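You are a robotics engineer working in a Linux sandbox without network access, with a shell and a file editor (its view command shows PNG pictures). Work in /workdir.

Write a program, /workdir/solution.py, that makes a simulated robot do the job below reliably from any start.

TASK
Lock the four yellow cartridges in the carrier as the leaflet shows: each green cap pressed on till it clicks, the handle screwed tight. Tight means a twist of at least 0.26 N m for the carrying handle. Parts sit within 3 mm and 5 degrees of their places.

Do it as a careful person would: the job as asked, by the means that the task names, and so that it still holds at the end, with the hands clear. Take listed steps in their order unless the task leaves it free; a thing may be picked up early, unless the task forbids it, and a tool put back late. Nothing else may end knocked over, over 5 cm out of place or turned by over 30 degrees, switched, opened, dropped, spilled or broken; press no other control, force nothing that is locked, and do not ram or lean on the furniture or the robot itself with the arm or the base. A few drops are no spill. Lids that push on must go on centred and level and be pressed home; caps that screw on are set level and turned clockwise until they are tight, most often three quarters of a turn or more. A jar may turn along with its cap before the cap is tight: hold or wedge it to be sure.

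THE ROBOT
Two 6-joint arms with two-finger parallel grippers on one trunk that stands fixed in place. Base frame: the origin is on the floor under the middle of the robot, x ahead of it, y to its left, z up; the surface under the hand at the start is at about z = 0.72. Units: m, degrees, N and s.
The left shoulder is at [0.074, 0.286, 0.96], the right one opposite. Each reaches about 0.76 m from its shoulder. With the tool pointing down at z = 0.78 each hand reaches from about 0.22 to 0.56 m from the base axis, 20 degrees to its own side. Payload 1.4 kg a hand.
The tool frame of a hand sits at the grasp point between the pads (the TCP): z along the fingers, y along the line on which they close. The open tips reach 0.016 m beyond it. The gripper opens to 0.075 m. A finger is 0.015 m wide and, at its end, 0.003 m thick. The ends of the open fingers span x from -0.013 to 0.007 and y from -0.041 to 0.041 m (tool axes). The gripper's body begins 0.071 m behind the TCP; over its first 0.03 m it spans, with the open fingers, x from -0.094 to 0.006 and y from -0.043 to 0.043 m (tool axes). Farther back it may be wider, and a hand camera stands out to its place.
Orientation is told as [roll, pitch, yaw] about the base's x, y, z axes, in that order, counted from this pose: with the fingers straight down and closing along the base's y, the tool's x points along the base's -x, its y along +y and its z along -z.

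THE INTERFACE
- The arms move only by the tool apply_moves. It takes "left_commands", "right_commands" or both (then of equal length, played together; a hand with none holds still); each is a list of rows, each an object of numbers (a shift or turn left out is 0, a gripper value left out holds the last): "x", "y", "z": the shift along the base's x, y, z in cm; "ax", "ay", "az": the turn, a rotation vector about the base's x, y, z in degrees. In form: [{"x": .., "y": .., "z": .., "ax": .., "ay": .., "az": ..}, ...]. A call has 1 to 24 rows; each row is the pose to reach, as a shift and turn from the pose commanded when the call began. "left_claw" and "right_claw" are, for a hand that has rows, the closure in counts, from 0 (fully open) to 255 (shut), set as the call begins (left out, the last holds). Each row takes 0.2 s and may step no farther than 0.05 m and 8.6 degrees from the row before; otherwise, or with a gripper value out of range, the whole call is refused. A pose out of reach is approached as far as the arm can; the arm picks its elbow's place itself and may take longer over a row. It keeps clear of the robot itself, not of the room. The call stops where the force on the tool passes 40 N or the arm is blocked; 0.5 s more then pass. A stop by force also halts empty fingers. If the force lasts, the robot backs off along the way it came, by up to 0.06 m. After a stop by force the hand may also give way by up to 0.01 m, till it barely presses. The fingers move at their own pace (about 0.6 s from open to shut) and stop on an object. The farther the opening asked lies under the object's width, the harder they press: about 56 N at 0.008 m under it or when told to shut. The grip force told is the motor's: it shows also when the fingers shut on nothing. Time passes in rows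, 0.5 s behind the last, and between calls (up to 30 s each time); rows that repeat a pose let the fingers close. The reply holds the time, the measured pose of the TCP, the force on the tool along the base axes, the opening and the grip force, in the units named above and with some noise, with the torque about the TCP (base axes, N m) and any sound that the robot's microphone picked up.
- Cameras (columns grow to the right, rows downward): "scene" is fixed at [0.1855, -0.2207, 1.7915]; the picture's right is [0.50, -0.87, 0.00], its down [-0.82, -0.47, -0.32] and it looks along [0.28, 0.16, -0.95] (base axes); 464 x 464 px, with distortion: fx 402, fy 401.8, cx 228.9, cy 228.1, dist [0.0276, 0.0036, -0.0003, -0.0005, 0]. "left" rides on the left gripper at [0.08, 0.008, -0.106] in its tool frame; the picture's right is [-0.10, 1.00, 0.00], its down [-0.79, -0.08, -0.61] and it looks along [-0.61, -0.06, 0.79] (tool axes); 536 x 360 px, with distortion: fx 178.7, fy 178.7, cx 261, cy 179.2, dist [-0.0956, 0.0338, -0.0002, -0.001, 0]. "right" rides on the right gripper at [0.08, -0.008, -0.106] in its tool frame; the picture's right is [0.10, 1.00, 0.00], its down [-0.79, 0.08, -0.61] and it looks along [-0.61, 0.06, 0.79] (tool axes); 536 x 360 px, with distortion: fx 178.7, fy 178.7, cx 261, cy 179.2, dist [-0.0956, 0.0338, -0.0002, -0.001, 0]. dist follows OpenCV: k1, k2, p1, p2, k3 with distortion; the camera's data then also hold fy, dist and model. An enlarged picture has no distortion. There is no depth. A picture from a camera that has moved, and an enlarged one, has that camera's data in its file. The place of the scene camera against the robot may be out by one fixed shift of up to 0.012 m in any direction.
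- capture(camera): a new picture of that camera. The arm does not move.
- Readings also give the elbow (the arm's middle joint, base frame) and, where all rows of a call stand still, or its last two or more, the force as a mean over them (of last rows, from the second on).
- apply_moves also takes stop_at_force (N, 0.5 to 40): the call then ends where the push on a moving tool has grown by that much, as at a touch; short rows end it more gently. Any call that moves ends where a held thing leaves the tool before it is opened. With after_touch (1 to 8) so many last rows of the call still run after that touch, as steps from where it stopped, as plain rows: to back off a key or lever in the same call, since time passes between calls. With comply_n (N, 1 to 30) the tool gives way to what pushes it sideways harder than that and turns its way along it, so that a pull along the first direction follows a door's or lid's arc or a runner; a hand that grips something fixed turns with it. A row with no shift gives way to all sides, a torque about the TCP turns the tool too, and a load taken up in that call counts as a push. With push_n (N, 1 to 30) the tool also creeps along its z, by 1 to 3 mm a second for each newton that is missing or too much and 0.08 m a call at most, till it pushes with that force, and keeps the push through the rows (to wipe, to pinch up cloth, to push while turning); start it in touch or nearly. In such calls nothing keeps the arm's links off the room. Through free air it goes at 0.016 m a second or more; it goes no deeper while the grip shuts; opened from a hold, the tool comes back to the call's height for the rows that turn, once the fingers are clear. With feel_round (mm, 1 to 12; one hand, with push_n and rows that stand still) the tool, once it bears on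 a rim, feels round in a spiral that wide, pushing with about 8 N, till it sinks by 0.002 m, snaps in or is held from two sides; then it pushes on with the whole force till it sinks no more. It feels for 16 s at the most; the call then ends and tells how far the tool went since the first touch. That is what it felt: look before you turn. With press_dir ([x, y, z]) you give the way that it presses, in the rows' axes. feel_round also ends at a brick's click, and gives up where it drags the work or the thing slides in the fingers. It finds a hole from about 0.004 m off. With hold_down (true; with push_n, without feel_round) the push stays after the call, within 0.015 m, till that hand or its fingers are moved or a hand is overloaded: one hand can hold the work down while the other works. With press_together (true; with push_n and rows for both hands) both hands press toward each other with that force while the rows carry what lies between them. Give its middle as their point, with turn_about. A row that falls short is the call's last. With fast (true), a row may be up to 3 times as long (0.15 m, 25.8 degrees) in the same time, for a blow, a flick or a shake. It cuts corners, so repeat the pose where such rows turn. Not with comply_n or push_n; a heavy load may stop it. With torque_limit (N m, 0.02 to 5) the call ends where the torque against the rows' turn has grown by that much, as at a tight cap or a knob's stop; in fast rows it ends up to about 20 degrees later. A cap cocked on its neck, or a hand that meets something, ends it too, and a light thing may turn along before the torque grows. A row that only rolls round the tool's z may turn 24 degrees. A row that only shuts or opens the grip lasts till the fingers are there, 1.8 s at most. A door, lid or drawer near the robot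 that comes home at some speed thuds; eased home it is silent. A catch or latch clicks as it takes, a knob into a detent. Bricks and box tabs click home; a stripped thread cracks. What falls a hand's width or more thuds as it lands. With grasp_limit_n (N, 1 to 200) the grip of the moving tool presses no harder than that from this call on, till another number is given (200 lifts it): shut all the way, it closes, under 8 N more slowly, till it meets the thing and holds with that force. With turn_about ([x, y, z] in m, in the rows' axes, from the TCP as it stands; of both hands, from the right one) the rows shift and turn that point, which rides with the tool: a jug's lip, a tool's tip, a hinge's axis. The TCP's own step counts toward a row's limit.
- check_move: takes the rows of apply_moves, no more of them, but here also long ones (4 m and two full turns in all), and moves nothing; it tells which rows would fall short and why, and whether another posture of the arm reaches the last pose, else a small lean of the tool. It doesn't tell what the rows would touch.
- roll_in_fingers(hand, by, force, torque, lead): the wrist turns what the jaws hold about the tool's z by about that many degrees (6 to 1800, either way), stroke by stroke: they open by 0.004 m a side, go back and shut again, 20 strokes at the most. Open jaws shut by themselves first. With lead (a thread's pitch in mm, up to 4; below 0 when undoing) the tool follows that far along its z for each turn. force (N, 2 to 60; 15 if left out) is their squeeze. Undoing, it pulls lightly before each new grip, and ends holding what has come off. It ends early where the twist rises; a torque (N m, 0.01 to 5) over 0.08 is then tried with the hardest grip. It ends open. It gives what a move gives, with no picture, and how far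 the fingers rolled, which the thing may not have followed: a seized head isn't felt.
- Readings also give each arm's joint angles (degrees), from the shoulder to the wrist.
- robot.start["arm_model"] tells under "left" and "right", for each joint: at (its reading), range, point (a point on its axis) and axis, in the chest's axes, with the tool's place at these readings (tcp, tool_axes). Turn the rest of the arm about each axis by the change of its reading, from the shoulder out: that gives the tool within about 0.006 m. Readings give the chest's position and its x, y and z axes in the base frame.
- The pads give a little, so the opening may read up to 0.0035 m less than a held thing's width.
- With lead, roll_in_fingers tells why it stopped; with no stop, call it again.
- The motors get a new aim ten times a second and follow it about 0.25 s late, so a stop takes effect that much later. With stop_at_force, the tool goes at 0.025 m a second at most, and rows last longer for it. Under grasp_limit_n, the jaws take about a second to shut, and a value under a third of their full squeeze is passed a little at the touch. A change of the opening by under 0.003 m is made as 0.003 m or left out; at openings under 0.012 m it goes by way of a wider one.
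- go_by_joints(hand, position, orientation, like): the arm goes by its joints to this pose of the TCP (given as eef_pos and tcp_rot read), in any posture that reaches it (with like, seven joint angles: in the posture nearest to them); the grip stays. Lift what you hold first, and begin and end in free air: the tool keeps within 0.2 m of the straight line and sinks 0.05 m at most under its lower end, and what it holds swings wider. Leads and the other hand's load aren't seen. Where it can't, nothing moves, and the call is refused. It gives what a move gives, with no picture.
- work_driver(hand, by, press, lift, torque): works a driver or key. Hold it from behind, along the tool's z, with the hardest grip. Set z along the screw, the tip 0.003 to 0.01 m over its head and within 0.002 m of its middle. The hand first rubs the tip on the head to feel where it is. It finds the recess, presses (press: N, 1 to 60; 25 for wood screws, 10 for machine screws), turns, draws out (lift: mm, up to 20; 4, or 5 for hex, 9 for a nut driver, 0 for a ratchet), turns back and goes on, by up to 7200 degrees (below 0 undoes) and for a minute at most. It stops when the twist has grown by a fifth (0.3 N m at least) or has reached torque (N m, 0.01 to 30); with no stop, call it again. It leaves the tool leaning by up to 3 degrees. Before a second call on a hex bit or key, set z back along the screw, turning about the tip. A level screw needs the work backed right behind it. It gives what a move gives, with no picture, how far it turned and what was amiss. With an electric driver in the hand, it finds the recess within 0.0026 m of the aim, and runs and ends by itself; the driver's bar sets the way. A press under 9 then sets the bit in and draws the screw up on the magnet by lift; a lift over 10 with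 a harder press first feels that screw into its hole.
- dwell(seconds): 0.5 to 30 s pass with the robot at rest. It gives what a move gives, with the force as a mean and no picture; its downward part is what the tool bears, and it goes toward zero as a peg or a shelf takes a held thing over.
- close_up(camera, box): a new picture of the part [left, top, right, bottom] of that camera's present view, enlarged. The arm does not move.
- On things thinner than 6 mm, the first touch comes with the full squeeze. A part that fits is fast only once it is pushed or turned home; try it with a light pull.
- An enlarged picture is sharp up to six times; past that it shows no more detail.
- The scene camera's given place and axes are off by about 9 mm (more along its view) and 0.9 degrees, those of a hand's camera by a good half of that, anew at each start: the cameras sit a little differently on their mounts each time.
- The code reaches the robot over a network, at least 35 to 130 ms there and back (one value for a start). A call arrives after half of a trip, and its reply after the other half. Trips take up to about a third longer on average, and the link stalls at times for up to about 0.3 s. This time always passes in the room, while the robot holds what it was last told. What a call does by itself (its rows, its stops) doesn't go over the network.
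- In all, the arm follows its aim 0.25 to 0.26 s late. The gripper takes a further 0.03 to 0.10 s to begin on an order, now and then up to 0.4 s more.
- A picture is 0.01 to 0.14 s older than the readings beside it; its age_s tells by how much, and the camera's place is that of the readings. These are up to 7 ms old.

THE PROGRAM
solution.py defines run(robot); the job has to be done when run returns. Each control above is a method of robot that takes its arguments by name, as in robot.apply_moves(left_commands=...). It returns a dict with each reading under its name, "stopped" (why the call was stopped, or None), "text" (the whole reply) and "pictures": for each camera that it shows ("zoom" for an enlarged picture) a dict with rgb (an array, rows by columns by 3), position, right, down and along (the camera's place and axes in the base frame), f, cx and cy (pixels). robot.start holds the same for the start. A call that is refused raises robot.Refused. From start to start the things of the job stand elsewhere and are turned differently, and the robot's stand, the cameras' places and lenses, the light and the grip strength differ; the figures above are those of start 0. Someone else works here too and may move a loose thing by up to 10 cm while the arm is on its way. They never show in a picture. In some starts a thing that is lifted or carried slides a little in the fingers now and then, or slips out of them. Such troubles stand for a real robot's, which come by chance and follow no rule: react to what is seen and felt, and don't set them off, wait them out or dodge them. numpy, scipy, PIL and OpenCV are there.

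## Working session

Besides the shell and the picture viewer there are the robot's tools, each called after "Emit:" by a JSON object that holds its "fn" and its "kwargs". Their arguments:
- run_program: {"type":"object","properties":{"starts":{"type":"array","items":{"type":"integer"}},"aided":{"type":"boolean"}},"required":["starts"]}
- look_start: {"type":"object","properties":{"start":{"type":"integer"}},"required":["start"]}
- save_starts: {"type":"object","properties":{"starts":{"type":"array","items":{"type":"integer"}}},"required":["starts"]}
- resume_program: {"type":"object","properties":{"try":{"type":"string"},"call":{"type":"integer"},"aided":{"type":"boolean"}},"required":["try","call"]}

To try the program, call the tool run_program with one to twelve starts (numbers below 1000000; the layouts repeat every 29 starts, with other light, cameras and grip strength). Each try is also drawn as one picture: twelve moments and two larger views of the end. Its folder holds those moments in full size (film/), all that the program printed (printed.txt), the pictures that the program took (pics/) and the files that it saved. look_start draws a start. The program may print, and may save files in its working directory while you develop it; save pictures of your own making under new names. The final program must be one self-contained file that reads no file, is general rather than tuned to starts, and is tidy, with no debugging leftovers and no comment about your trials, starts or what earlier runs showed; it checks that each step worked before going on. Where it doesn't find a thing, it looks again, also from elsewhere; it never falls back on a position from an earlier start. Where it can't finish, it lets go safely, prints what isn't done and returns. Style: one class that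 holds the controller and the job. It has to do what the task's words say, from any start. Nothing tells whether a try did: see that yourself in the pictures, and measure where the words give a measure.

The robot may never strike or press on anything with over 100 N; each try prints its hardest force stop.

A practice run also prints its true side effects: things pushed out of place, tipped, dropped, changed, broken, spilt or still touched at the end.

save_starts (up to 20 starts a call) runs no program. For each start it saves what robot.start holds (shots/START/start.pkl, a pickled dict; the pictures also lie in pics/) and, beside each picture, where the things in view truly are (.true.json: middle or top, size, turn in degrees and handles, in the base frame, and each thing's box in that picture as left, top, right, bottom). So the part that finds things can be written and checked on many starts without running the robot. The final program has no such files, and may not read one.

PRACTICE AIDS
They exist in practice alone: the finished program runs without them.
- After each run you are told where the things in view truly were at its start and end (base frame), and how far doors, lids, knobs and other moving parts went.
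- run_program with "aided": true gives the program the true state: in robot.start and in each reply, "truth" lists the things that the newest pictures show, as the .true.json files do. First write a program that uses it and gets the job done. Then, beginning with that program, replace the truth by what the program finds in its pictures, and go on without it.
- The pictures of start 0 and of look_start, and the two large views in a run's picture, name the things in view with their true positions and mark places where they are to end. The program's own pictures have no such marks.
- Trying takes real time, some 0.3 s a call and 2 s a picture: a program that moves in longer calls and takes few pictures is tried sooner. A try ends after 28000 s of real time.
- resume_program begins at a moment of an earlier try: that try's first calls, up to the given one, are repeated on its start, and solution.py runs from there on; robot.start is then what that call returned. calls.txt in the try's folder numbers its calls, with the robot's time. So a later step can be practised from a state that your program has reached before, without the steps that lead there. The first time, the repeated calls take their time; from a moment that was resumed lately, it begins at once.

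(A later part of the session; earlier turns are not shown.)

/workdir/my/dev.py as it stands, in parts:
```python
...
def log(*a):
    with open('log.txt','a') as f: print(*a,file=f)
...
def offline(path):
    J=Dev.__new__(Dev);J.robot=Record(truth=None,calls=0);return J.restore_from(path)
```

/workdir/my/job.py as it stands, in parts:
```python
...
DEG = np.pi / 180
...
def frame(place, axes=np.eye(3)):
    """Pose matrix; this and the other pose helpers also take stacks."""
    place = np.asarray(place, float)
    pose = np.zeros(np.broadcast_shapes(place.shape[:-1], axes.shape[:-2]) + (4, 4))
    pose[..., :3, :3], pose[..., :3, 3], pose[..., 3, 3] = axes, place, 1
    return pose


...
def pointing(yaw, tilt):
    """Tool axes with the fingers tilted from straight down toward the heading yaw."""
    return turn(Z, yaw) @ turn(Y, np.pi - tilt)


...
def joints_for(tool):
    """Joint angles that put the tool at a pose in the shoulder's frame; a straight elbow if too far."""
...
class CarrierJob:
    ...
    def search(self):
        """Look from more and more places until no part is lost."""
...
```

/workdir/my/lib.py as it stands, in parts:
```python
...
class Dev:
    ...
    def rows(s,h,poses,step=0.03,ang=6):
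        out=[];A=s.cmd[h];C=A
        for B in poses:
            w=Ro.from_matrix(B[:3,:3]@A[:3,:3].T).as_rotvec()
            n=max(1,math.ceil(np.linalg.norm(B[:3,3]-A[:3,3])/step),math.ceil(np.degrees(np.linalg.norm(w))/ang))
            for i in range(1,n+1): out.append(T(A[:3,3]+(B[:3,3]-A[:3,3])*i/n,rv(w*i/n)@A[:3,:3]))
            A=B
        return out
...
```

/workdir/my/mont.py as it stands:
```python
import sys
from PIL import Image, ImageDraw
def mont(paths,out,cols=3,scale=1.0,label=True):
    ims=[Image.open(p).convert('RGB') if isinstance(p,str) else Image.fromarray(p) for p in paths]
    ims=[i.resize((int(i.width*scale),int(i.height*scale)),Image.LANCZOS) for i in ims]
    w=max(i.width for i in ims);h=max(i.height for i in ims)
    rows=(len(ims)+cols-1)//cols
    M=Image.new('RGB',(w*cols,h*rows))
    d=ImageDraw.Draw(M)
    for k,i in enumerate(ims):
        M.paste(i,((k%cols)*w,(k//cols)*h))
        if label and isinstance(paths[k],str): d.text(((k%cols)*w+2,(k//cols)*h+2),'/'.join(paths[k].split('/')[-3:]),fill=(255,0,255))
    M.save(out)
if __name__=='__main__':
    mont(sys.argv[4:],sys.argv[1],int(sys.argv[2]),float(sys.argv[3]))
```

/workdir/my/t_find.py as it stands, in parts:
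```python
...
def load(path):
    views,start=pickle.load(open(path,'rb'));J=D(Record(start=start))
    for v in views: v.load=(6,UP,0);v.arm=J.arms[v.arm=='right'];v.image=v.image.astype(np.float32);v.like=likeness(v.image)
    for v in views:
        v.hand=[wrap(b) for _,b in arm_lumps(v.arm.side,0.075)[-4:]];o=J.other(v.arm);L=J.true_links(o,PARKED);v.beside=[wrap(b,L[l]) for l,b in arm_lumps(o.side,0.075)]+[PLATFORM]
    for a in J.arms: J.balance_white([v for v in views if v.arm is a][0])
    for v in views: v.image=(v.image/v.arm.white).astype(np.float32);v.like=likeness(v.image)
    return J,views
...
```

```bash
cd /workdir/my; grep -nE "handle|SURVEY" ../runs/044_start60/log.txt | grep -v stroke | cut -c1-330 | head -40; cat lg.py
```

```text
2:  #26 t42 rivals handle ['m0.43 f1019 ax[-0.6  0.7]', 'm0.42 f931 ax[ 0.8 -0.5]', 'm0.48 f461 ax[-0.5 -0.8]', 'm0.36 f493 ax[0.6 0.7]', 'm0.54 f733 ax[1.  0.2]', 'm0.39 f820 ax[0. 0.]', 'm0.45 f622 ax[0. 0.]', 'm0.34 f251 ax[0. 0.]', 'm0.40 f549 ax[0. 0.]', 'm0.41 f417 ax[1.  0.2]', 'm0.38 f569 ax[-1.  -0.2]', 'm0.46 f848 ax[0
3:  #26 t42 rivals handle ['m0.39 f291 ax[-0.9  0.3]', 'm0.31 f202 ax[0.7 0.6]', 'm0.23 f305 ax[ 0.7 -0.6]', 'm0.31 f213 ax[0.6 0.7]', 'm0.31 f316 ax[ 0. -1.]', 'm0.24 f211 ax[0. 0.]', 'm0.20 f251 ax[0. 0.]', 'm0.17 f218 ax[0. 0.]', 'm0.21 f216 ax[0. 0.]', 'm0.36 f353 ax[ 0. -1.]', 'm0.35 f205 ax[0.8 0.5]', 'm0.19 f196 ax[0.5 0.
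4:  #26 t42 rivals handle ['m0.00 f-74 ax[-1.  0.]', 'm0.00 f-214 ax[0.3 0.9]', 'm0.00 f-261 ax[ 0.3 -0.9]', 'm0.21 f39 ax[-1.  -0.2]', 'm0.25 f39 ax[-1.   0.2]', 'm0.00 f-263 ax[0. 0.]', 'm0.00 f-371 ax[0. 0.]']
5:  #26 t42 rivals handle ['m0.00 f-299 ax[-1.  0.]', 'm0.00 f-350 ax[0.3 0.9]', 'm0.00 f-326 ax[ 0.3 -0.9]', 'm0.00 f-462 ax[-0.8 -0.5]', 'm0.00 f-180 ax[-1.  -0.2]', 'm0.00 f-398 ax[0. 0.]', 'm0.00 f-392 ax[0. 0.]']
6:  #26 t42 rivals handle ['m0.17 f445 ax[0.7 0.6]', 'm0.26 f381 ax[-1.  0.]', 'm0.19 f351 ax[-0.3 -0.9]', 'm0.24 f352 ax[0.8 0.5]', 'm0.19 f220 ax[0.3 0.9]', 'm0.20 f465 ax[0. 0.]', 'm0.22 f392 ax[0. 0.]']
7:  #26 t42 rivals handle ['m0.24 f292 ax[1. 0.]', 'm0.19 f279 ax[-1.  0.]', 'm0.12 f296 ax[-0.3 -0.9]', 'm0.13 f199 ax[ 0.3 -0.9]', 'm0.22 f271 ax[ 1.  -0.2]', 'm0.16 f197 ax[0. 0.]', 'm0.19 f294 ax[0. 0.]']
8:  #26 t42 rivals handle ['m0.38 f708 ax[0. 0.]', 'm0.40 f581 ax[-0.8 -0.5]', 'm0.53 f465 ax[-0.6 -0.7]', 'm0.46 f604 ax[0. 0.]', 'm0.55 f823 ax[0. 0.]', 'm0.38 f552 ax[0. 0.]', 'm0.33 f296 ax[0. 0.]', 'm0.00 f-326 ax[0.8 0.5]', 'm0.52 f424 ax[-0.6 -0.7]', 'm0.43 f672 ax[0.7 0.4]', 'm0.54 f794 ax[0.8 0.1]']
9:  #26 t42 rivals handle ['m0.22 f301 ax[0. 0.]', 'm0.15 f210 ax[ 0.3 -0.9]', 'm0.13 f234 ax[ 0. -1.]', 'm0.17 f199 ax[0. 0.]', 'm0.19 f294 ax[0. 0.]']
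10:  #26 t42 rivals handle ['m0.26 f467 ax[0. 0.]', 'm0.15 f126 ax[-1.  -0.2]', 'm0.17 f245 ax[-0.8 -0.5]', 'm0.27 f449 ax[0. 0.]', 'm0.27 f527 ax[0. 0.]']
11:  #26 t42 rivals handle ['m0.20 f162 ax[0. 0.]', 'm0.16 f51 ax[-0.6  0.7]', 'm0.24 f165 ax[-0.3  0.9]', 'm0.14 f437 ax[0. 0.]', 'm0.17 f383 ax[0. 0.]', 'm0.18 f493 ax[0. 0.]', 'm0.12 f439 ax[0. 0.]', 'm0.20 f116 ax[1.  0.2]', 'm0.31 f262 ax[ 1.  -0.2]', 'm0.23 f220 ax[ 0.8 -0.1]', 'm0.00 f-50 ax[-0.3  0.7]']
12:  #26 t42 rivals handle ['m0.07 f461 ax[0. 0.]', 'm0.16 f2 ax[ 0.8 -0.5]', 'm0.23 f11 ax[ 1.  -0.2]', 'm0.00 f-60 ax[0. 0.]', 'm0.00 f-154 ax[0. 0.]', 'm0.00 f-118 ax[0. 0.]', 'm0.00 f-256 ax[0. 0.]', 'm0.00 f-287 ax[0.3 0.9]', 'm0.00 f-24 ax[ 0.8 -0.5]', 'm0.00 f-240 ax[-0.7 -0.4]', 'm0.00 f-392 ax[-0.8 -0.1]']
13:  #26 t42 rivals handle ['m0.25 f192 ax[0. 0.]', 'm0.20 f166 ax[-1.  -0.2]', 'm0.25 f41 ax[-1.   0.2]', 'm0.00 f-397 ax[0. 0.]', 'm0.00 f-264 ax[0. 0.]']
14:SURVEY []
16:  #30 t78 rivals handle ['m0.54 f10371 ax[ 0. -0.]', 'm0.25 f4940 ax[0. 1.]', 'm0.00 f-183 ax[0.8 0.5]', 'm0.52 f10118 ax[0. 0.]', 'm0.46 f8441 ax[0. 0.]', 'm0.55 f10372 ax[0. 0.]', 'm0.47 f10211 ax[0. 0.]', 'm0.29 f5166 ax[-0.6 -0.7]', 'm0.26 f4768 ax[ 0.6 -0.7]', 'm0.47 f5098 ax[ 0.8 -0.1]', 'm0.26 f3692 ax[-0.5 -0.6]']
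17:  #34 t85 rivals handle ['m0.24 f2046 ax[-0. -0.]', 'm0.43 f2639 ax[1.  0.2]', 'm0.36 f3035 ax[-1.  -0.2]', 'm0.21 f1479 ax[0. 0.]', 'm0.24 f1779 ax[0. 0.]', 'm0.17 f1787 ax[0. 0.]', 'm0.28 f1602 ax[0. 0.]', 'm0.33 f3133 ax[-1.  -0.2]', 'm0.36 f1993 ax[1.  0.2]', 'm0.46 f5607 ax[0.8 0.1]', 'm0.48 f5647 ax[0.7 0.4]']
18:  #41 t95 rivals handle ['m0.34 f2354 ax[0.6 0.4]', 'm0.69 f2838 ax[ 0.8 -0.5]', 'm0.47 f2259 ax[ 0.6 -0.7]', 'm0.36 f2288 ax[0. 0.]', 'm0.36 f2010 ax[0. 0.]', 'm0.44 f2476 ax[0. 0.]', 'm0.43 f2438 ax[0. 0.]', 'm0.39 f2817 ax[-0.6 -0.7]', 'm0.39 f2965 ax[-0.8 -0.5]', 'm0.69 f2896 ax[ 0.7 -0.4]', 'm0.40 f2034 ax[ 0.3 -0.7]']
19:  #44 t99 rivals handle ['m0.50 f13677 ax[ 0.8 -0.4]', 'm0.39 f9154 ax[ 1.  -0.2]', 'm0.29 f9091 ax[-0.3  0.9]', 'm0.63 f13585 ax[0. 0.]', 'm0.61 f13678 ax[0. 0.]', 'm0.50 f13120 ax[0. 0.]', 'm0.37 f8790 ax[0. 0.]', 'm0.44 f9787 ax[1.  0.2]', 'm0.49 f10500 ax[ 1.  -0.2]', 'm0.49 f8462 ax[ 0.8 -0.1]', 'm0.30 f9868 ax[-0.5  0.6
21:  #48 t109 look cartridge m0.93 p0.95 err[-0.1  0.1  1.3] true[-53.  151.   -0.5] tilt 0.1/0 yaw 49.0 BAD handle 0.11/53/p0.54
22:  #55 t114 look cartridge m0.94 p0.96 err[-0.1  0.2  1.3] true[-53.  151.   -0.5] tilt 0.1/0 yaw 49.0 BAD handle 0.09/55/p0.53
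24:  #61 t119 look cartridge m0.88 p0.97 err[-0.2  0.4  0.6] true[-51.  153.   33.5] tilt 0.3/0 yaw 49.0 hand[ 50.4  -0.4 131.2] BAD handle 0.06/53/p0.54
45:  #98 t170 look cartridge m0.90 p0.97 err[-0.9  0.   1.5] true[ 44.  -46.   53.5] tilt 5.1/5 yaw 33.0 hand[108.1  -0.5  86.9] BAD handle 0.11/47/p0.57
55:  #118 t196 look cartridge m0.89 p0.95 err[-0.4  2.7 -2. ] true[ 40.  -41.    8.5] tilt 1.6/1 yaw 32.0 BAD handle 0.16/49/p0.57
56:  #120 t196 look cartridge m0.69 p0.86 err[-0.3  1.9 -1.1] true[ 40.  -41.    8.5] tilt 1.0/1 yaw 32.0 BAD handle 0.42/48/p0.57
60:  #124 t205 look cartridge m0.95 p0.92 err[-0.3  1.1  1.1] true[110.  227.   -0.5] tilt 0.1/0 yaw 89.0 BAD handle 0.34/53/p0.78
61:  #129 t209 look cartridge m0.96 p0.92 err[-0.6  1.6  1.1] true[110.  227.   -0.5] tilt 0.1/0 yaw 89.0 BAD cartridge 0.00/8/p0.63 BAD handle 0.31/51/p0.80
63:  #135 t215 look cartridge m0.92 p0.92 err[-0.4  1.7  0.4] true[112.  226.   37.5] tilt 0.2/0 yaw 89.0 hand[ 74.1   0.1 126.5] BAD handle 0.22/50/p0.83
64:  #138 t218 look cartridge m0.93 p0.90 err[-0.8  0.1  2.3] true[-45.   46.   51.5] tilt 5.7/6 yaw 84.0 hand[ 74.6   0.1 126.2] BAD handle 0.11/53/p0.52
76:  #158 t247 look cartridge m0.98 p0.89 err[ 0.9 -0.4 -2.2] true[-40.   40.    8.5] tilt 1.0/0 yaw 84.0 BAD handle 0.13/47/p0.51
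81:  #163 t254 look cartridge m0.90 p0.96 err[-3.   2.1  1. ] true[ 75.  406.   -0.5] tilt 0.1/0 yaw -61.0 BAD carrier 0.43/7/p0.09 BAD handle 0.43/28/p0.83
82:  #166 t256 look cartridge m0.72 p1.00 err[-3.7  1.4  0.9] true[ 75.  406.   -0.5] tilt 0.1/0 yaw -61.0 BAD handle 0.44/45/p0.85
104:  #210 t313 look yoke plate m0.98 p0.97 err[ 0.4 -0.4  0.8] true[  29. -334.   48.] tilt 0.4/0 yaw -90.0 hand[ 6.4 -0.2 23.8] BAD handle 0.40/15/p0.27
105:  #213 t318 look yoke plate m0.96 p0.98 err[-0.9  1.6 -0.6] true[ -1.  -3. 234.] tilt 0.3/1 yaw -90.0 hand[ 6.4 -0.1 23.9] BAD handle 0.00/14/p0.10
115:  #232 t333 look yoke plate m0.81 p0.96 err[ 0.8  0.8 -0.3] true[ -1.   0. 180.] tilt 0.3/0 yaw -90.0 BAD handle 0.42/48/p0.57
121:  #239 t345 look cap m0.98 p0.92 err[-0.9 -0.3  0.1] true[  93. -198.    0.] tilt 0.1/0 yaw 106.0 BAD handle 0.44/18/p0.46
124:  #245 t350 look cap m1.00 p0.95 err[-0.5 -0.2  0.2] true[  92. -199.   33.] tilt 0.5/0 yaw 114.0 hand[ 2.9  0.1 24.1] BAD handle 0.41/22/p0.51
126:  #250 t354 look cap m1.00 p0.88 err[ 1.   1.5 -0.3] true[-46. -46. 217.] tilt 0.5/1 yaw 139.0 BAD handle 0.38/48/p0.57
143:  #288 t392 look cap m0.90 p1.00 err[ 0.6  0.8 -0.2] true[-42.  35. 218.] tilt 0.7/1 yaw -5.0 BAD handle 0.40/48/p0.56
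160:  #322 t426 look cap m1.00 p0.72 err[0.5 1.  0.1] true[ 36. -44. 216.] tilt 1.2/1 yaw 142.0 BAD handle 0.35/48/p0.57
177:  #356 t460 look cap m1.00 p0.75 err[ 0.9  1.4 -0. ] true[ 35.  40. 221.] tilt 0.1/1 yaw -110.0 BAD handle 0.38/48/p0.57
186:#366 t472 PLAN handle at[545.   25.1 744.6] left cost 1.6 w58 tilt 30 -> seat[402.1 -92.5 945.8] lean 0
"""lg.py RUN a b name : calls a..b with true pose of nearest thing of that name to the moving hand"""
import pickle,sys,numpy as np
np.set_printoptions(precision=1,suppress=True,linewidth=220)
L=pickle.load(open(f'/workdir/runs/{sys.argv[1]}/log.pkl','rb'));a,b=int(sys.argv[2]),int(sys.argv[3]);nm=sys.argv[4]
off=int(sys.argv[5]) if len(sys.argv)>5 else 0
h='right';base=None
for i,(n,k,o) in enumerate(L,1+off):
    for s in('left','right'):
        if s+'_commands' in k: h=s
    T=o.get('truth') or []
    for t in T:
        if t['name']=='carrier base': base=t
    if not a<=i<=b: continue
    p=np.array(o.get(h+'_eef_pos',[0,0,0]));c=[t for t in T if nm in t['name']]
    t=min(c,key=lambda t:np.linalg.norm(p-t['centre'])) if c else None
    rows=k.get(h+'_commands');last=np.array([rows[-1].get(x,0) for x in('x','y','z','ax','ay','az')]) if rows else ''
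    print(i,n[:6],h[0],len(rows) if rows else '',last,k.get(h+'_claw',''),'eef',p*1000,'rot',o.get(h+'_tcp_rot'),'w',o.get(h+'_width'),'F',o.get(h+'_ft_force'),'' if t is None else f"T{(np.array(t['centre'])-base['centre'])*1000+[0,0,108]} {t['tilt']} {t['yaw']}",(o.get('stopped') or '')[:50],o.get('heard') or '')
```

```bash
cd /workdir/my; python3 - <<'EOF'
import pickle,numpy as np
np.set_printoptions(precision=1,suppress=True,linewidth=220)
for run,a,b in (('044_start76',143,161),('044_start68',365,383)):
  L=pickle.load(open(f'/workdir/runs/{run}/log.pkl','rb'))
  for i in range(a,b):
    n,k,o=L[i-1]
    if n!='apply_moves': continue
    h='left' if 'left_commands' in k else 'right';r=k[h+'_commands'][-1]
    print(i,h,len(k[h+'_commands']),np.array([r.get(x,0) for x in 'xyz'])*10,np.array([r.get('a'+x,0) for x in 'xyz']),'eef',np.array(o[h+'_eef_pos'])*1000,o[h+'_tcp_rot'],'F',o[h+'_ft_force'],'J',o[h+'_joint angles'],[v[:60] for k,v in o.items() if 'out of reach' in k])
EOF
```

```text
143 left 9 [-93.4 270.3 120. ] [ 2.1  2.6 23. ] eef [ 282.4  299.9 1074.1] [0.3, -25.6, 0.1] F [0.9, -2.0, 1.5] J [0.3, -20.5, 0.0, 100.3, 74.6, 90.5, 0.4] []
144 right 15 [ 109.4  472.5 -132.9] [  9.9 -24.4  49.6] eef [387.5 166.6 939.8] [-0.6, -51.4, 50.7] F [-2.2, -3.2, 3.4] J [56.1, 33.2, 0.0, 83.6, 11.9, 94.8, 3.4] []
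147 right 5 [ 26.8  35.2 -33.9] [-0.1 -0.2  0.7] eef [414.5 207.5 908.5] [-1.4, -51.6, 52.1] F [-7.7, -12.3, -0.3] J [56.1, 46.4, 0.0, 68.7, 13.3, 94.6, 2.5] []
148 right 1 [ 3.1 -1.5  5.5] [ 1.  -0.4 -0.1] eef [417.9 205.9 909.4] [-0.9, -52.2, 51.5] F [7.2, 10.8, 0.1] J [55.7, 46.2, 0.0, 69.2, 12.5, 94.2, 2.6] []
149 right 1 [0.6 0.1 2.4] [ 0.3 -0.1  0.1] eef [418.5 205.2 908.5] [-0.8, -52.1, 51.3] F [1.6, 2.9, 0.9] J [55.6, 46.3, 0.0, 69.3, 12.5, 94.1, 2.6] []
150 right 1 [-0.2  0.2 -0.1] [0.  0.  0.2] eef [417.7 205.2 908.2] [-0.6, -52.5, 51.6] F [0.7, 3.2, 0.7] J [55.6, 45.9, 0.0, 70.3, 11.4, 93.8, 2.4] []
151 right 1 [-1.3 -2.4 -2.4] [-0.6  0.4 -0.2] eef [417.6 203.7 907.1] [-0.7, -52.0, 51.6] F [-0.5, 0.3, 0.0] J [55.5, 45.9, 0.0, 70.2, 12.0, 93.7, 2.4] []
154 right 3 [ 18.7  20.6 -21.3] [-0.2  0.3 -0.2] eef [436.5 222.6 892.9] [-0.2, -52.1, 51.2] F [-1.4, 0.5, -0.3] J [54.9, 53.8, 0.0, 59.2, 15.0, 93.2, 2.3] []
155 right 1 [-0.7  0.9 -3.4] [-0.2 -0.1 -0.1] eef [436.  224.3 890.1] [-0.4, -51.8, 51.3] F [-1.5, -2.0, 0.2] J [55.0, 54.4, 0.0, 58.5, 15.3, 93.3, 2.3] []
156 right 1 [1.5 2.1 5.4] [ 0.7 -0.6 -0.1] eef [436.4 226.1 892.3] [-0.3, -52.3, 50.9] F [-4.9, -7.7, -1.1] J [55.2, 54.5, 0.0, 58.2, 15.0, 93.6, 2.6] []
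157 right 1 [0.7 0.1 1.8] [ 0.1 -0.2  0.2] eef [437.6 226.1 893.5] [-0.7, -52.5, 51.4] F [-1.5, -3.7, 0.0] J [55.1, 54.4, 0.0, 58.1, 15.0, 93.7, 2.3] []
158 right 1 [-0.1  0.3  0.2] [0.1 0.  0. ] eef [438.4 226.2 892.6] [-0.6, -52.9, 51.3] F [2.5, 2.8, 0.5] J [55.0, 54.4, 0.0, 58.7, 14.1, 93.6, 2.3] []
159 right 1 [0. 0. 0.] [0 0 0] eef [438.2 226.3 892.5] [-0.6, -52.9, 51.3] F [0.7, 1.1, 0.8] J [55.1, 54.4, 0.0, 58.7, 14.2, 93.6, 2.3] []
160 right 8 [-40.3 -49.7  56.4] [ 0.6 -0.4  0. ] eef [398.8 177.7 946. ] [-0.6, -53.0, 51.5] F [3.5, 6.2, 0.4] J [55.5, 35.5, 0.0, 79.5, 12.1, 93.8, 2.4] []
365 right 7 [-146.6 -172.4   70.6] [  2.1 -10.7 -24.9] eef [ 284.4 -299.9 1076.6] [-0.1, -25.2, 0.1] F [1.4, 1.8, 2.1] J [0.1, -19.5, 0.0, 98.9, 75.4, 90.1, 0.0] []
366 left 1 [0. 0. 0.] [0 0 0] eef [ 281.   301.4 1071.5] [0.6, -25.7, 0.1] F [1.4, 0.0, 0.5] J [0.1, -21.0, 0.0, 101.2, 74.1, 90.7, 0.2] []
367 left 17 [ 240.9 -363.1 -268. ] [-22.3 -19.5 -97.9] eef [523.6 -60.5 803.4] [1.6, -51.3, -100.2] F [13.6, -4.6, -1.7] J [28.5, 68.5, 0.0, 46.0, 42.0, 42.9, -60.6] []
370 left 3 [ -1.4 -26.2 -20. ] [-1.2 -0.3 -0.3] eef [520.1 -87.1 786.7] [2.7, -52.7, -101.6] F [-7.4, 3.6, 1.4] J [30.8, 72.1, 0.0, 43.7, 37.4, 42.7, -57.5] []
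371 left 1 [-0.4  2.2 -5.7] [0.5 0.5 0.1] eef [519.5 -85.6 781. ] [1.9, -52.5, -100.9] F [-3.5, 1.2, 0.3] J [30.7, 72.9, 0.0, 43.3, 37.6, 42.7, -57.6] []
372 left 1 [-0.7  1.4 -2.3] [0.4 0.3 0.1] eef [519.8 -85.  780.3] [1.5, -52.4, -100.5] F [-1.6, 0.6, 1.0] J [30.6, 73.2, 0.0, 42.7, 38.2, 42.7, -57.7] []
373 left 1 [ 1.4 -0.4  1.5] [-0.  -0.4  0. ] eef [521.  -85.6 781.4] [1.7, -52.3, -100.6] F [-7.9, 4.5, 0.5] J [30.7, 73.7, 0.0, 41.5, 38.9, 42.9, -57.7] []
376 left 2 [ -1.2 -16.2 -14. ] [-0.3 -0.3  0.1] eef [ 519.6 -101.1  765.9] [2.4, -52.6, -101.5] F [-11.6, 6.0, 2.3] J [32.1, 77.3, 0.0, 38.1, 37.0, 43.3, -56.1] []
377 left 1 [-0.  -0.4  1.5] [0.1 0.  0.3] eef [518.5 -99.6 762.7] [2.0, -52.3, -100.7] F [14.3, -8.5, -4.0] J [32.1, 76.7, 0.0, 39.9, 35.8, 43.6, -55.6] []
378 left 1 [-1.7 -0.   0.4] [ 0.2  0.5 -0.1] eef [ 518.3 -101.2  766.3] [2.1, -52.3, -100.9] F [-11.9, 6.9, 2.1] J [32.2, 76.6, 0.0, 39.3, 36.3, 43.6, -55.6] []
379 left 1 [-0.8  0.8 -1.4] [ 0.1  0.3 -0. ] eef [515.8 -99.2 764. ] [0.7, -52.0, -99.9] F [-14.1, 7.3, 3.2] J [32.2, 76.9, 0.0, 38.9, 37.4, 43.6, -55.7] []
380 left 1 [ 2.  -1.3  1.7] [-0.4 -0.5  0.1] eef [ 516.9 -100.5  762.3] [1.4, -52.2, -100.3] F [-14.2, 7.3, 2.0] J [32.2, 77.0, 0.0, 39.2, 36.4, 43.6, -55.6] []
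381 left 1 [0. 0. 0.] [0 0 0] eef [ 517.4 -100.4  763. ] [1.4, -52.2, -100.3] F [-2.6, 0.5, 0.3] J [32.2, 77.0, 0.0, 39.1, 36.5, 43.6, -55.6] []
382 left 5 [ 5.2 44.7 29.1] [0.7 0.6 0. ] eef [523.8 -57.1 789.1] [0.0, -51.5, -99.1] F [15.4, -7.3, -3.1] J [28.0, 70.6, 0.0, 45.1, 42.1, 42.3, -61.1] []
```

```bash
cd /workdir/my; export OMP_NUM_THREADS=1; cat > t_lag.py <<'EOF'
from dev import *
import glob
def rd(o,h): return frame(o[h+'_eef_pos'],Rotation.from_euler('xyz',o[h+'_tcp_rot'],degrees=True).as_matrix())@pointing(0,0)
def lags(run):
    L=pickle.load(open(run+'/log.pkl','rb'));J=offline(run+'/end.pkl');out={}
    for a in J.arms:
        h=a.name;aim=None;rows=[]
        for i,(n,k,o) in enumerate(L,1):
            if n!='apply_moves': continue
            if aim is None:
                if h+'_commands' not in k: aim=rd(o,h);continue
                r=k[h+'_commands'][-1];aim=rd(o,h);continue
            if h+'_commands' not in k: continue
            r=k[h+'_commands'][-1]
            aim=frame(aim[:3,3]+np.array([r.get(x,0) for x in 'xyz'])/100,Rotation.from_rotvec([r.get('a'+x,0) for x in 'xyz'],degrees=True).as_matrix()@aim[:3,:3])
            if o['stopped']: aim=rd(o,h);continue
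            free=o[h+'_grasp_force']<5
            d=(joints_for(inv(a.shoulder)@aim)-joints_for(inv(a.shoulder)@rd(o,h)))/DEG
            rows.append((i,free,*d))
        out[h]=np.array(rows)
    return out
if __name__=='__main__':
  for run in sorted(glob.glob('../runs/044_*')):
    o=lags(run);print(run[-7:],*[f"{h} span{np.ptp(np.quantile(r[r[:,1]>0][:,2:],[.02,.98],axis=0),axis=0)}" for h,r in o.items()])
  r=lags('../runs/044_start76')['right'];print(r[(r[:,0]>140)&(r[:,0]<162)])
  r=lags('../runs/044_start68')['left'];print(r[(r[:,0]>364)&(r[:,0]<384)])
EOF
python3 t_lag.py; grep -h "at grasp" ../runs/04[0-4]*/log.txt | python3 -c "
import sys,re,numpy as np
a=np.array([np.array(re.search(r'miss\[(.*)\]',l)[1].split(),float) for l in sys.stdin]);n=np.linalg.norm(a,axis=1);print(len(n),np.quantile(n,[.5,.75,.9,.95,.99]).round(1),np.sort(n)[-12:].round(1))"
```

```text
start58 left span[0.9 1.7 3.  3.  1.6 1.6] right span[0.7 1.2 1.6 1.6 0.9 1. ]
start59 left span[0.8 1.8 2.5 2.  1.7 1.2] right span[0.7 1.2 1.3 1.4 1.2 0.8]
start60 left span[1.  2.9 2.6 2.2 1.7 1.6] right span[0.6 1.4 1.5 1.5 1.  1.1]
start68 left span[0.6 3.  4.9 4.4 1.3 1.6] right span[0.6 1.4 1.5 1.4 1.2 1.2]
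start69 left span[0.8 1.4 2.2 2.  1.  0.9] right span[0.5 1.3 1.5 1.5 0.9 1.1]
start70 left span[0.9 2.1 2.7 2.2 1.4 1.2] right span[0.7 1.2 1.3 1.4 1.  1.1]
start74 left span[0.8 2.  3.4 3.3 1.6 1.8] right span[0.6 1.  1.4 1.3 1.1 1. ]
start75 left span[0.6 2.6 4.2 4.6 1.4 2.3] right span[0.9 1.2 1.6 1.3 1.  1. ]
start76 left span[1.7 1.8 2.8 2.2 2.1 1.4] right span[1.1 1.4 1.9 1.7 1.6 1.4]
start77 left span[0.8 1.6 1.8 1.6 1.3 1.5] right span[0.8 1.4 1.7 1.7 1.3 1.7]
[[144.    1.    0.1   1.1  -1.6   0.6   0.   -0. ]
 [147.    1.   -0.3   0.2   0.2  -0.3   0.4   0. ]
 [148.    1.   -0.3  -0.3   0.4  -0.4   0.4  -0. ]
 [149.    1.   -0.2  -0.7   0.5  -0.6   0.6  -0.1]
 [150.    1.   -0.2  -0.3  -0.5   0.4   0.3  -0. ]
 [151.    1.   -0.1  -0.4  -0.1   0.4   0.1   0.1]
 [154.    1.    0.1   0.7  -0.8   0.5  -0.3   0.2]
 [155.    1.    0.1   0.3   0.2  -0.4  -0.4   0.2]
 [156.    1.    0.    0.1   0.2  -0.6  -0.2  -0.1]
 [157.    1.    0.   -0.    0.3  -0.6  -0.2   0. ]
 [158.    1.    0.1   0.1  -0.4   0.4  -0.2   0.1]
 [159.    1.    0.1   0.1  -0.4   0.4  -0.1   0.1]
 [160.    1.    0.1  -0.8   0.7  -0.5  -0.3   0.2]]
[[366.    1.   -0.1   0.1   0.2   0.3   0.8  -0.2]
 [367.    1.   -0.2  -1.8   4.1  -3.    0.4  -0.7]
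 [370.    1.   -0.1  -0.9   2.8  -2.5   0.7  -0.8]
 [371.    1.   -0.1  -0.8   2.7  -2.2   0.9  -0.7]
 [372.    1.   -0.1  -1.    3.2  -2.5   1.   -0.6]
 [373.    1.   -0.1  -1.4   4.   -3.1   1.   -0.6]
 [376.    1.   -0.2  -1.8   4.6  -3.5   1.3  -1.2]
 [377.    1.   -0.3  -1.5   3.   -2.4   1.1  -1. ]
 [378.    1.   -0.2  -1.4   3.3  -2.2   1.   -1. ]
 [379.    1.   -0.2  -1.5   3.5  -3.1   1.   -1.2]
 [380.    1.   -0.1  -1.5   2.9  -2.4   0.8  -1. ]
 [381.    1.   -0.1  -1.7   3.3  -2.7   0.9  -1. ]
 [382.    1.   -0.   -2.4   4.1  -2.9   0.7  -0.9]]
411 [1.  1.3 1.9 2.3 3.9] [ 2.8  3.1  3.2  3.4  3.5  3.6  3.7  3.9  4.2  6.3  6.4 10.2]
```

```bash
cd /workdir/my; ls ../runs/044_start60/o00[2-5]* ../runs/044_start60/o03[67]* | xargs -n1 basename | tr '\n' ' '; ls ../runs/044_start60/pics | head -50 | tr '\n' ' '; sed -n 186,215p ../runs/044_start60/log.txt | cut -c1-260
```

```text
o0047.jpg o0048.jpg o0054.jpg o0055.jpg o0365.jpg o0366.jpg o0369.jpg o0370.jpg o0371.jpg 000_left.json 000_left.png 000_right.json 000_right.png 000_scene.json 000_scene.png 001_left.json 001_left.png 003_right.json 003_right.png 008_left.json 008_left.png 010_left.json 010_left.png 013_left.json 013_left.png 015_left.json 015_left.png 018_left.json 018_left.png 022_right.json 022_right.png 024_right.json 024_right.png 027_right.json 027_right.png 029_right.json 029_right.png 032_right.json 032_right.png 036_left.json 036_left.png 037_zoom.json 037_zoom.png 041_right.json 041_right.png 042_zoom.json 042_zoom.png 046_left.json 046_left.png 047_zoom.json 047_zoom.png 050_left.json 050_left.png 051_zoom.json 051_zoom.png 053_left.json 053_left.png 054_zoom.json 054_zoom.png #366 t472 PLAN handle at[545.   25.1 744.6] left cost 1.6 w58 tilt 30 -> seat[402.1 -92.5 945.8] lean 0
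  #370 t479 look handle m0.12 p0.60 err[ 1.9 -1.2 -3.7] true[141.  116.  -11.5] tilt 0.1/105 yaw 65.0
  #370 t479 rivals handle ['m0.25 f4918 ax[0. 0.]', 'm0.24 f6739 ax[-0.3  0.9]', 'm0.38 f3417 ax[1.  0.2]', 'm0.38 f6075 ax[0. 0.]', 'm0.29 f5973 ax[0. 0.]', 'm0.21 f5050 ax[0. 0.]', 'm0.20 f4270 ax[0. 0.]', 'm0.29 f6451 ax[-0.3  0.9]', 'm0.28 f6628 ax[-0.6 -0
#370 t479 SETBACK the handle isn't where it was
  #371 t479 rivals handle ['m0.32 f317 ax[ 0.3 -0.9]', 'm0.26 f287 ax[-0.8  0.5]', 'm0.45 f322 ax[0.6 0.7]', 'm0.40 f321 ax[0.6 0.7]', 'm0.36 f181 ax[-0.8 -0.5]', 'm0.26 f215 ax[0. 0.]', 'm0.18 f269 ax[0. 0.]']
  #371 t479 rivals handle ['m0.22 f407 ax[-0.5  0.8]', 'm0.25 f161 ax[-0.8 -0.5]', 'm0.48 f529 ax[ 1.  -0.2]', 'm0.36 f471 ax[0. 1.]', 'm0.34 f511 ax[-0.3  0.9]', 'm0.27 f195 ax[0. 0.]', 'm0.19 f244 ax[0. 0.]']
  #371 t479 rivals handle ['m0.41 f653 ax[-0.7  0.6]', 'm0.33 f590 ax[0.8 0.5]', 'm0.26 f618 ax[-0.3 -0.9]', 'm0.26 f635 ax[ 0. -1.]', 'm0.39 f586 ax[-0.3 -0.9]', 'm0.41 f803 ax[0. 0.]', 'm0.47 f797 ax[0. 0.]']
  #371 t479 rivals handle ['m0.32 f86 ax[-0.8 -0.5]', 'm0.60 f659 ax[ 0.8 -0.5]', 'm0.28 f339 ax[-0.5  0.8]', 'm0.40 f323 ax[1.  0.2]', 'm0.28 f364 ax[ 1.  -0.2]', 'm0.39 f476 ax[0. 0.]', 'm0.40 f485 ax[0. 0.]', 'm0.17 f217 ax[0. 0.]', 'm0.14 f200 ax[0. 0.]', 
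  #371 t479 look
#378 t493 PLAN handle at[543.5  25.6 746.5] left cost 30.8 w58 tilt 130 -> stop[348.9 107.8 753.2] lean 103
  #382 t507 look handle m0.96 p0.91 err[-0.8  1.1 -1.2] true[141.  116.  -11.5] tilt 105.4/105 yaw 65.0
  #386 t510 look handle m0.96 p0.92 err[-1.1  1.8 -1.3] true[141.  116.  -11.5] tilt 105.3/105 yaw 65.0
  #391 t514 at grasp miss[0.5 0.5 3.6]
  #395 t517 look handle m0.99 p0.95 err[-0.9  2.1 -0.1] true[137.  109.   10.5] tilt 106.0/106 yaw 64.0 hand[ 31.6  -0.  -10.4]
  #398 t521 look handle m0.91 p0.81 err[-3.1  1.7  1.1] true[-29.  207.   18.5] tilt 102.9/102 yaw 120.0 hand[ 31.6  -0.  -10.7]
   #400 t524 sink at[-0.5 -0.   2.1] lean[48.3 28. ] F[-0.6  0.9 -0.5]
   #401 t525 sink at[ 0.3  0.3 -0.1] lean[48.3 28. ] F[-2.8  1.1  5.3]
   #402 t526 sink at[ 0.3  0.2 -0.1] lean[48.3 28. ] F[-1.5 -0.1  3.5]
   #403 t527 sunk at[-0.1 -0.5  0.5] lean[48.5 27.8] F[-5.   4.5  6.2]
  #408 t531 look handle m0.94 p0.86 err[-3.2  1.   0.1] true[-28.  209.  -11.5] tilt 102.9/103 yaw 120.0
#408 t531 PLAN handle at[370.6 119.  747.8] left cost 2.7 w32 tilt 80 -> seat[401.3 -91.  945.8] lean 0
  #412 t535 look handle m0.97 p0.78 err[-2.6  0.9  0.1] true[-28.  209.  -11.5] tilt 103.1/103 yaw 120.0
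  #418 t539 look handle m0.99 p0.78 err[-2.1  0.3  0. ] true[-28.  209.  -11.5] tilt 103.4/103 yaw 120.0
  #421 t542 at grasp miss[-1.4  0.  -0.5]
  #425 t545 look handle m0.94 p0.83 err[-0.9  0.6 -0.1] true[-29.  209.   23.5] tilt 103.7/103 yaw 119.0 hand[ 5.3  0.  10.5]
  #429 t552 look handle m0.98 p0.99 err[ 1.2  0.2 -0.1] true[ -2.    1.  235.5] tilt 0.5/1 yaw 45.0 hand[ 5.1  0.1 10.6]
  #431 t552 look handle m0.80 p0.68 err[ 0.8  0.9 -0.2] true[ -2.    1.  235.5] tilt 0.4/1 yaw 45.0
   #436 t558 sink at[ 1.  -0.8  4.8] lean[-0.3  0.4] F[-1.2 -0.4  4.1]
   #437 t559 sink at[ 1.  -2.7  4.6] lean[-0.7  0.9] F[0.3 0.  1.9]
   #438 t561 sunk at[ 0.9 -2.2  5.3] lean[-0.5  0.3] F[ 1.4 -1.3  2.1]
```

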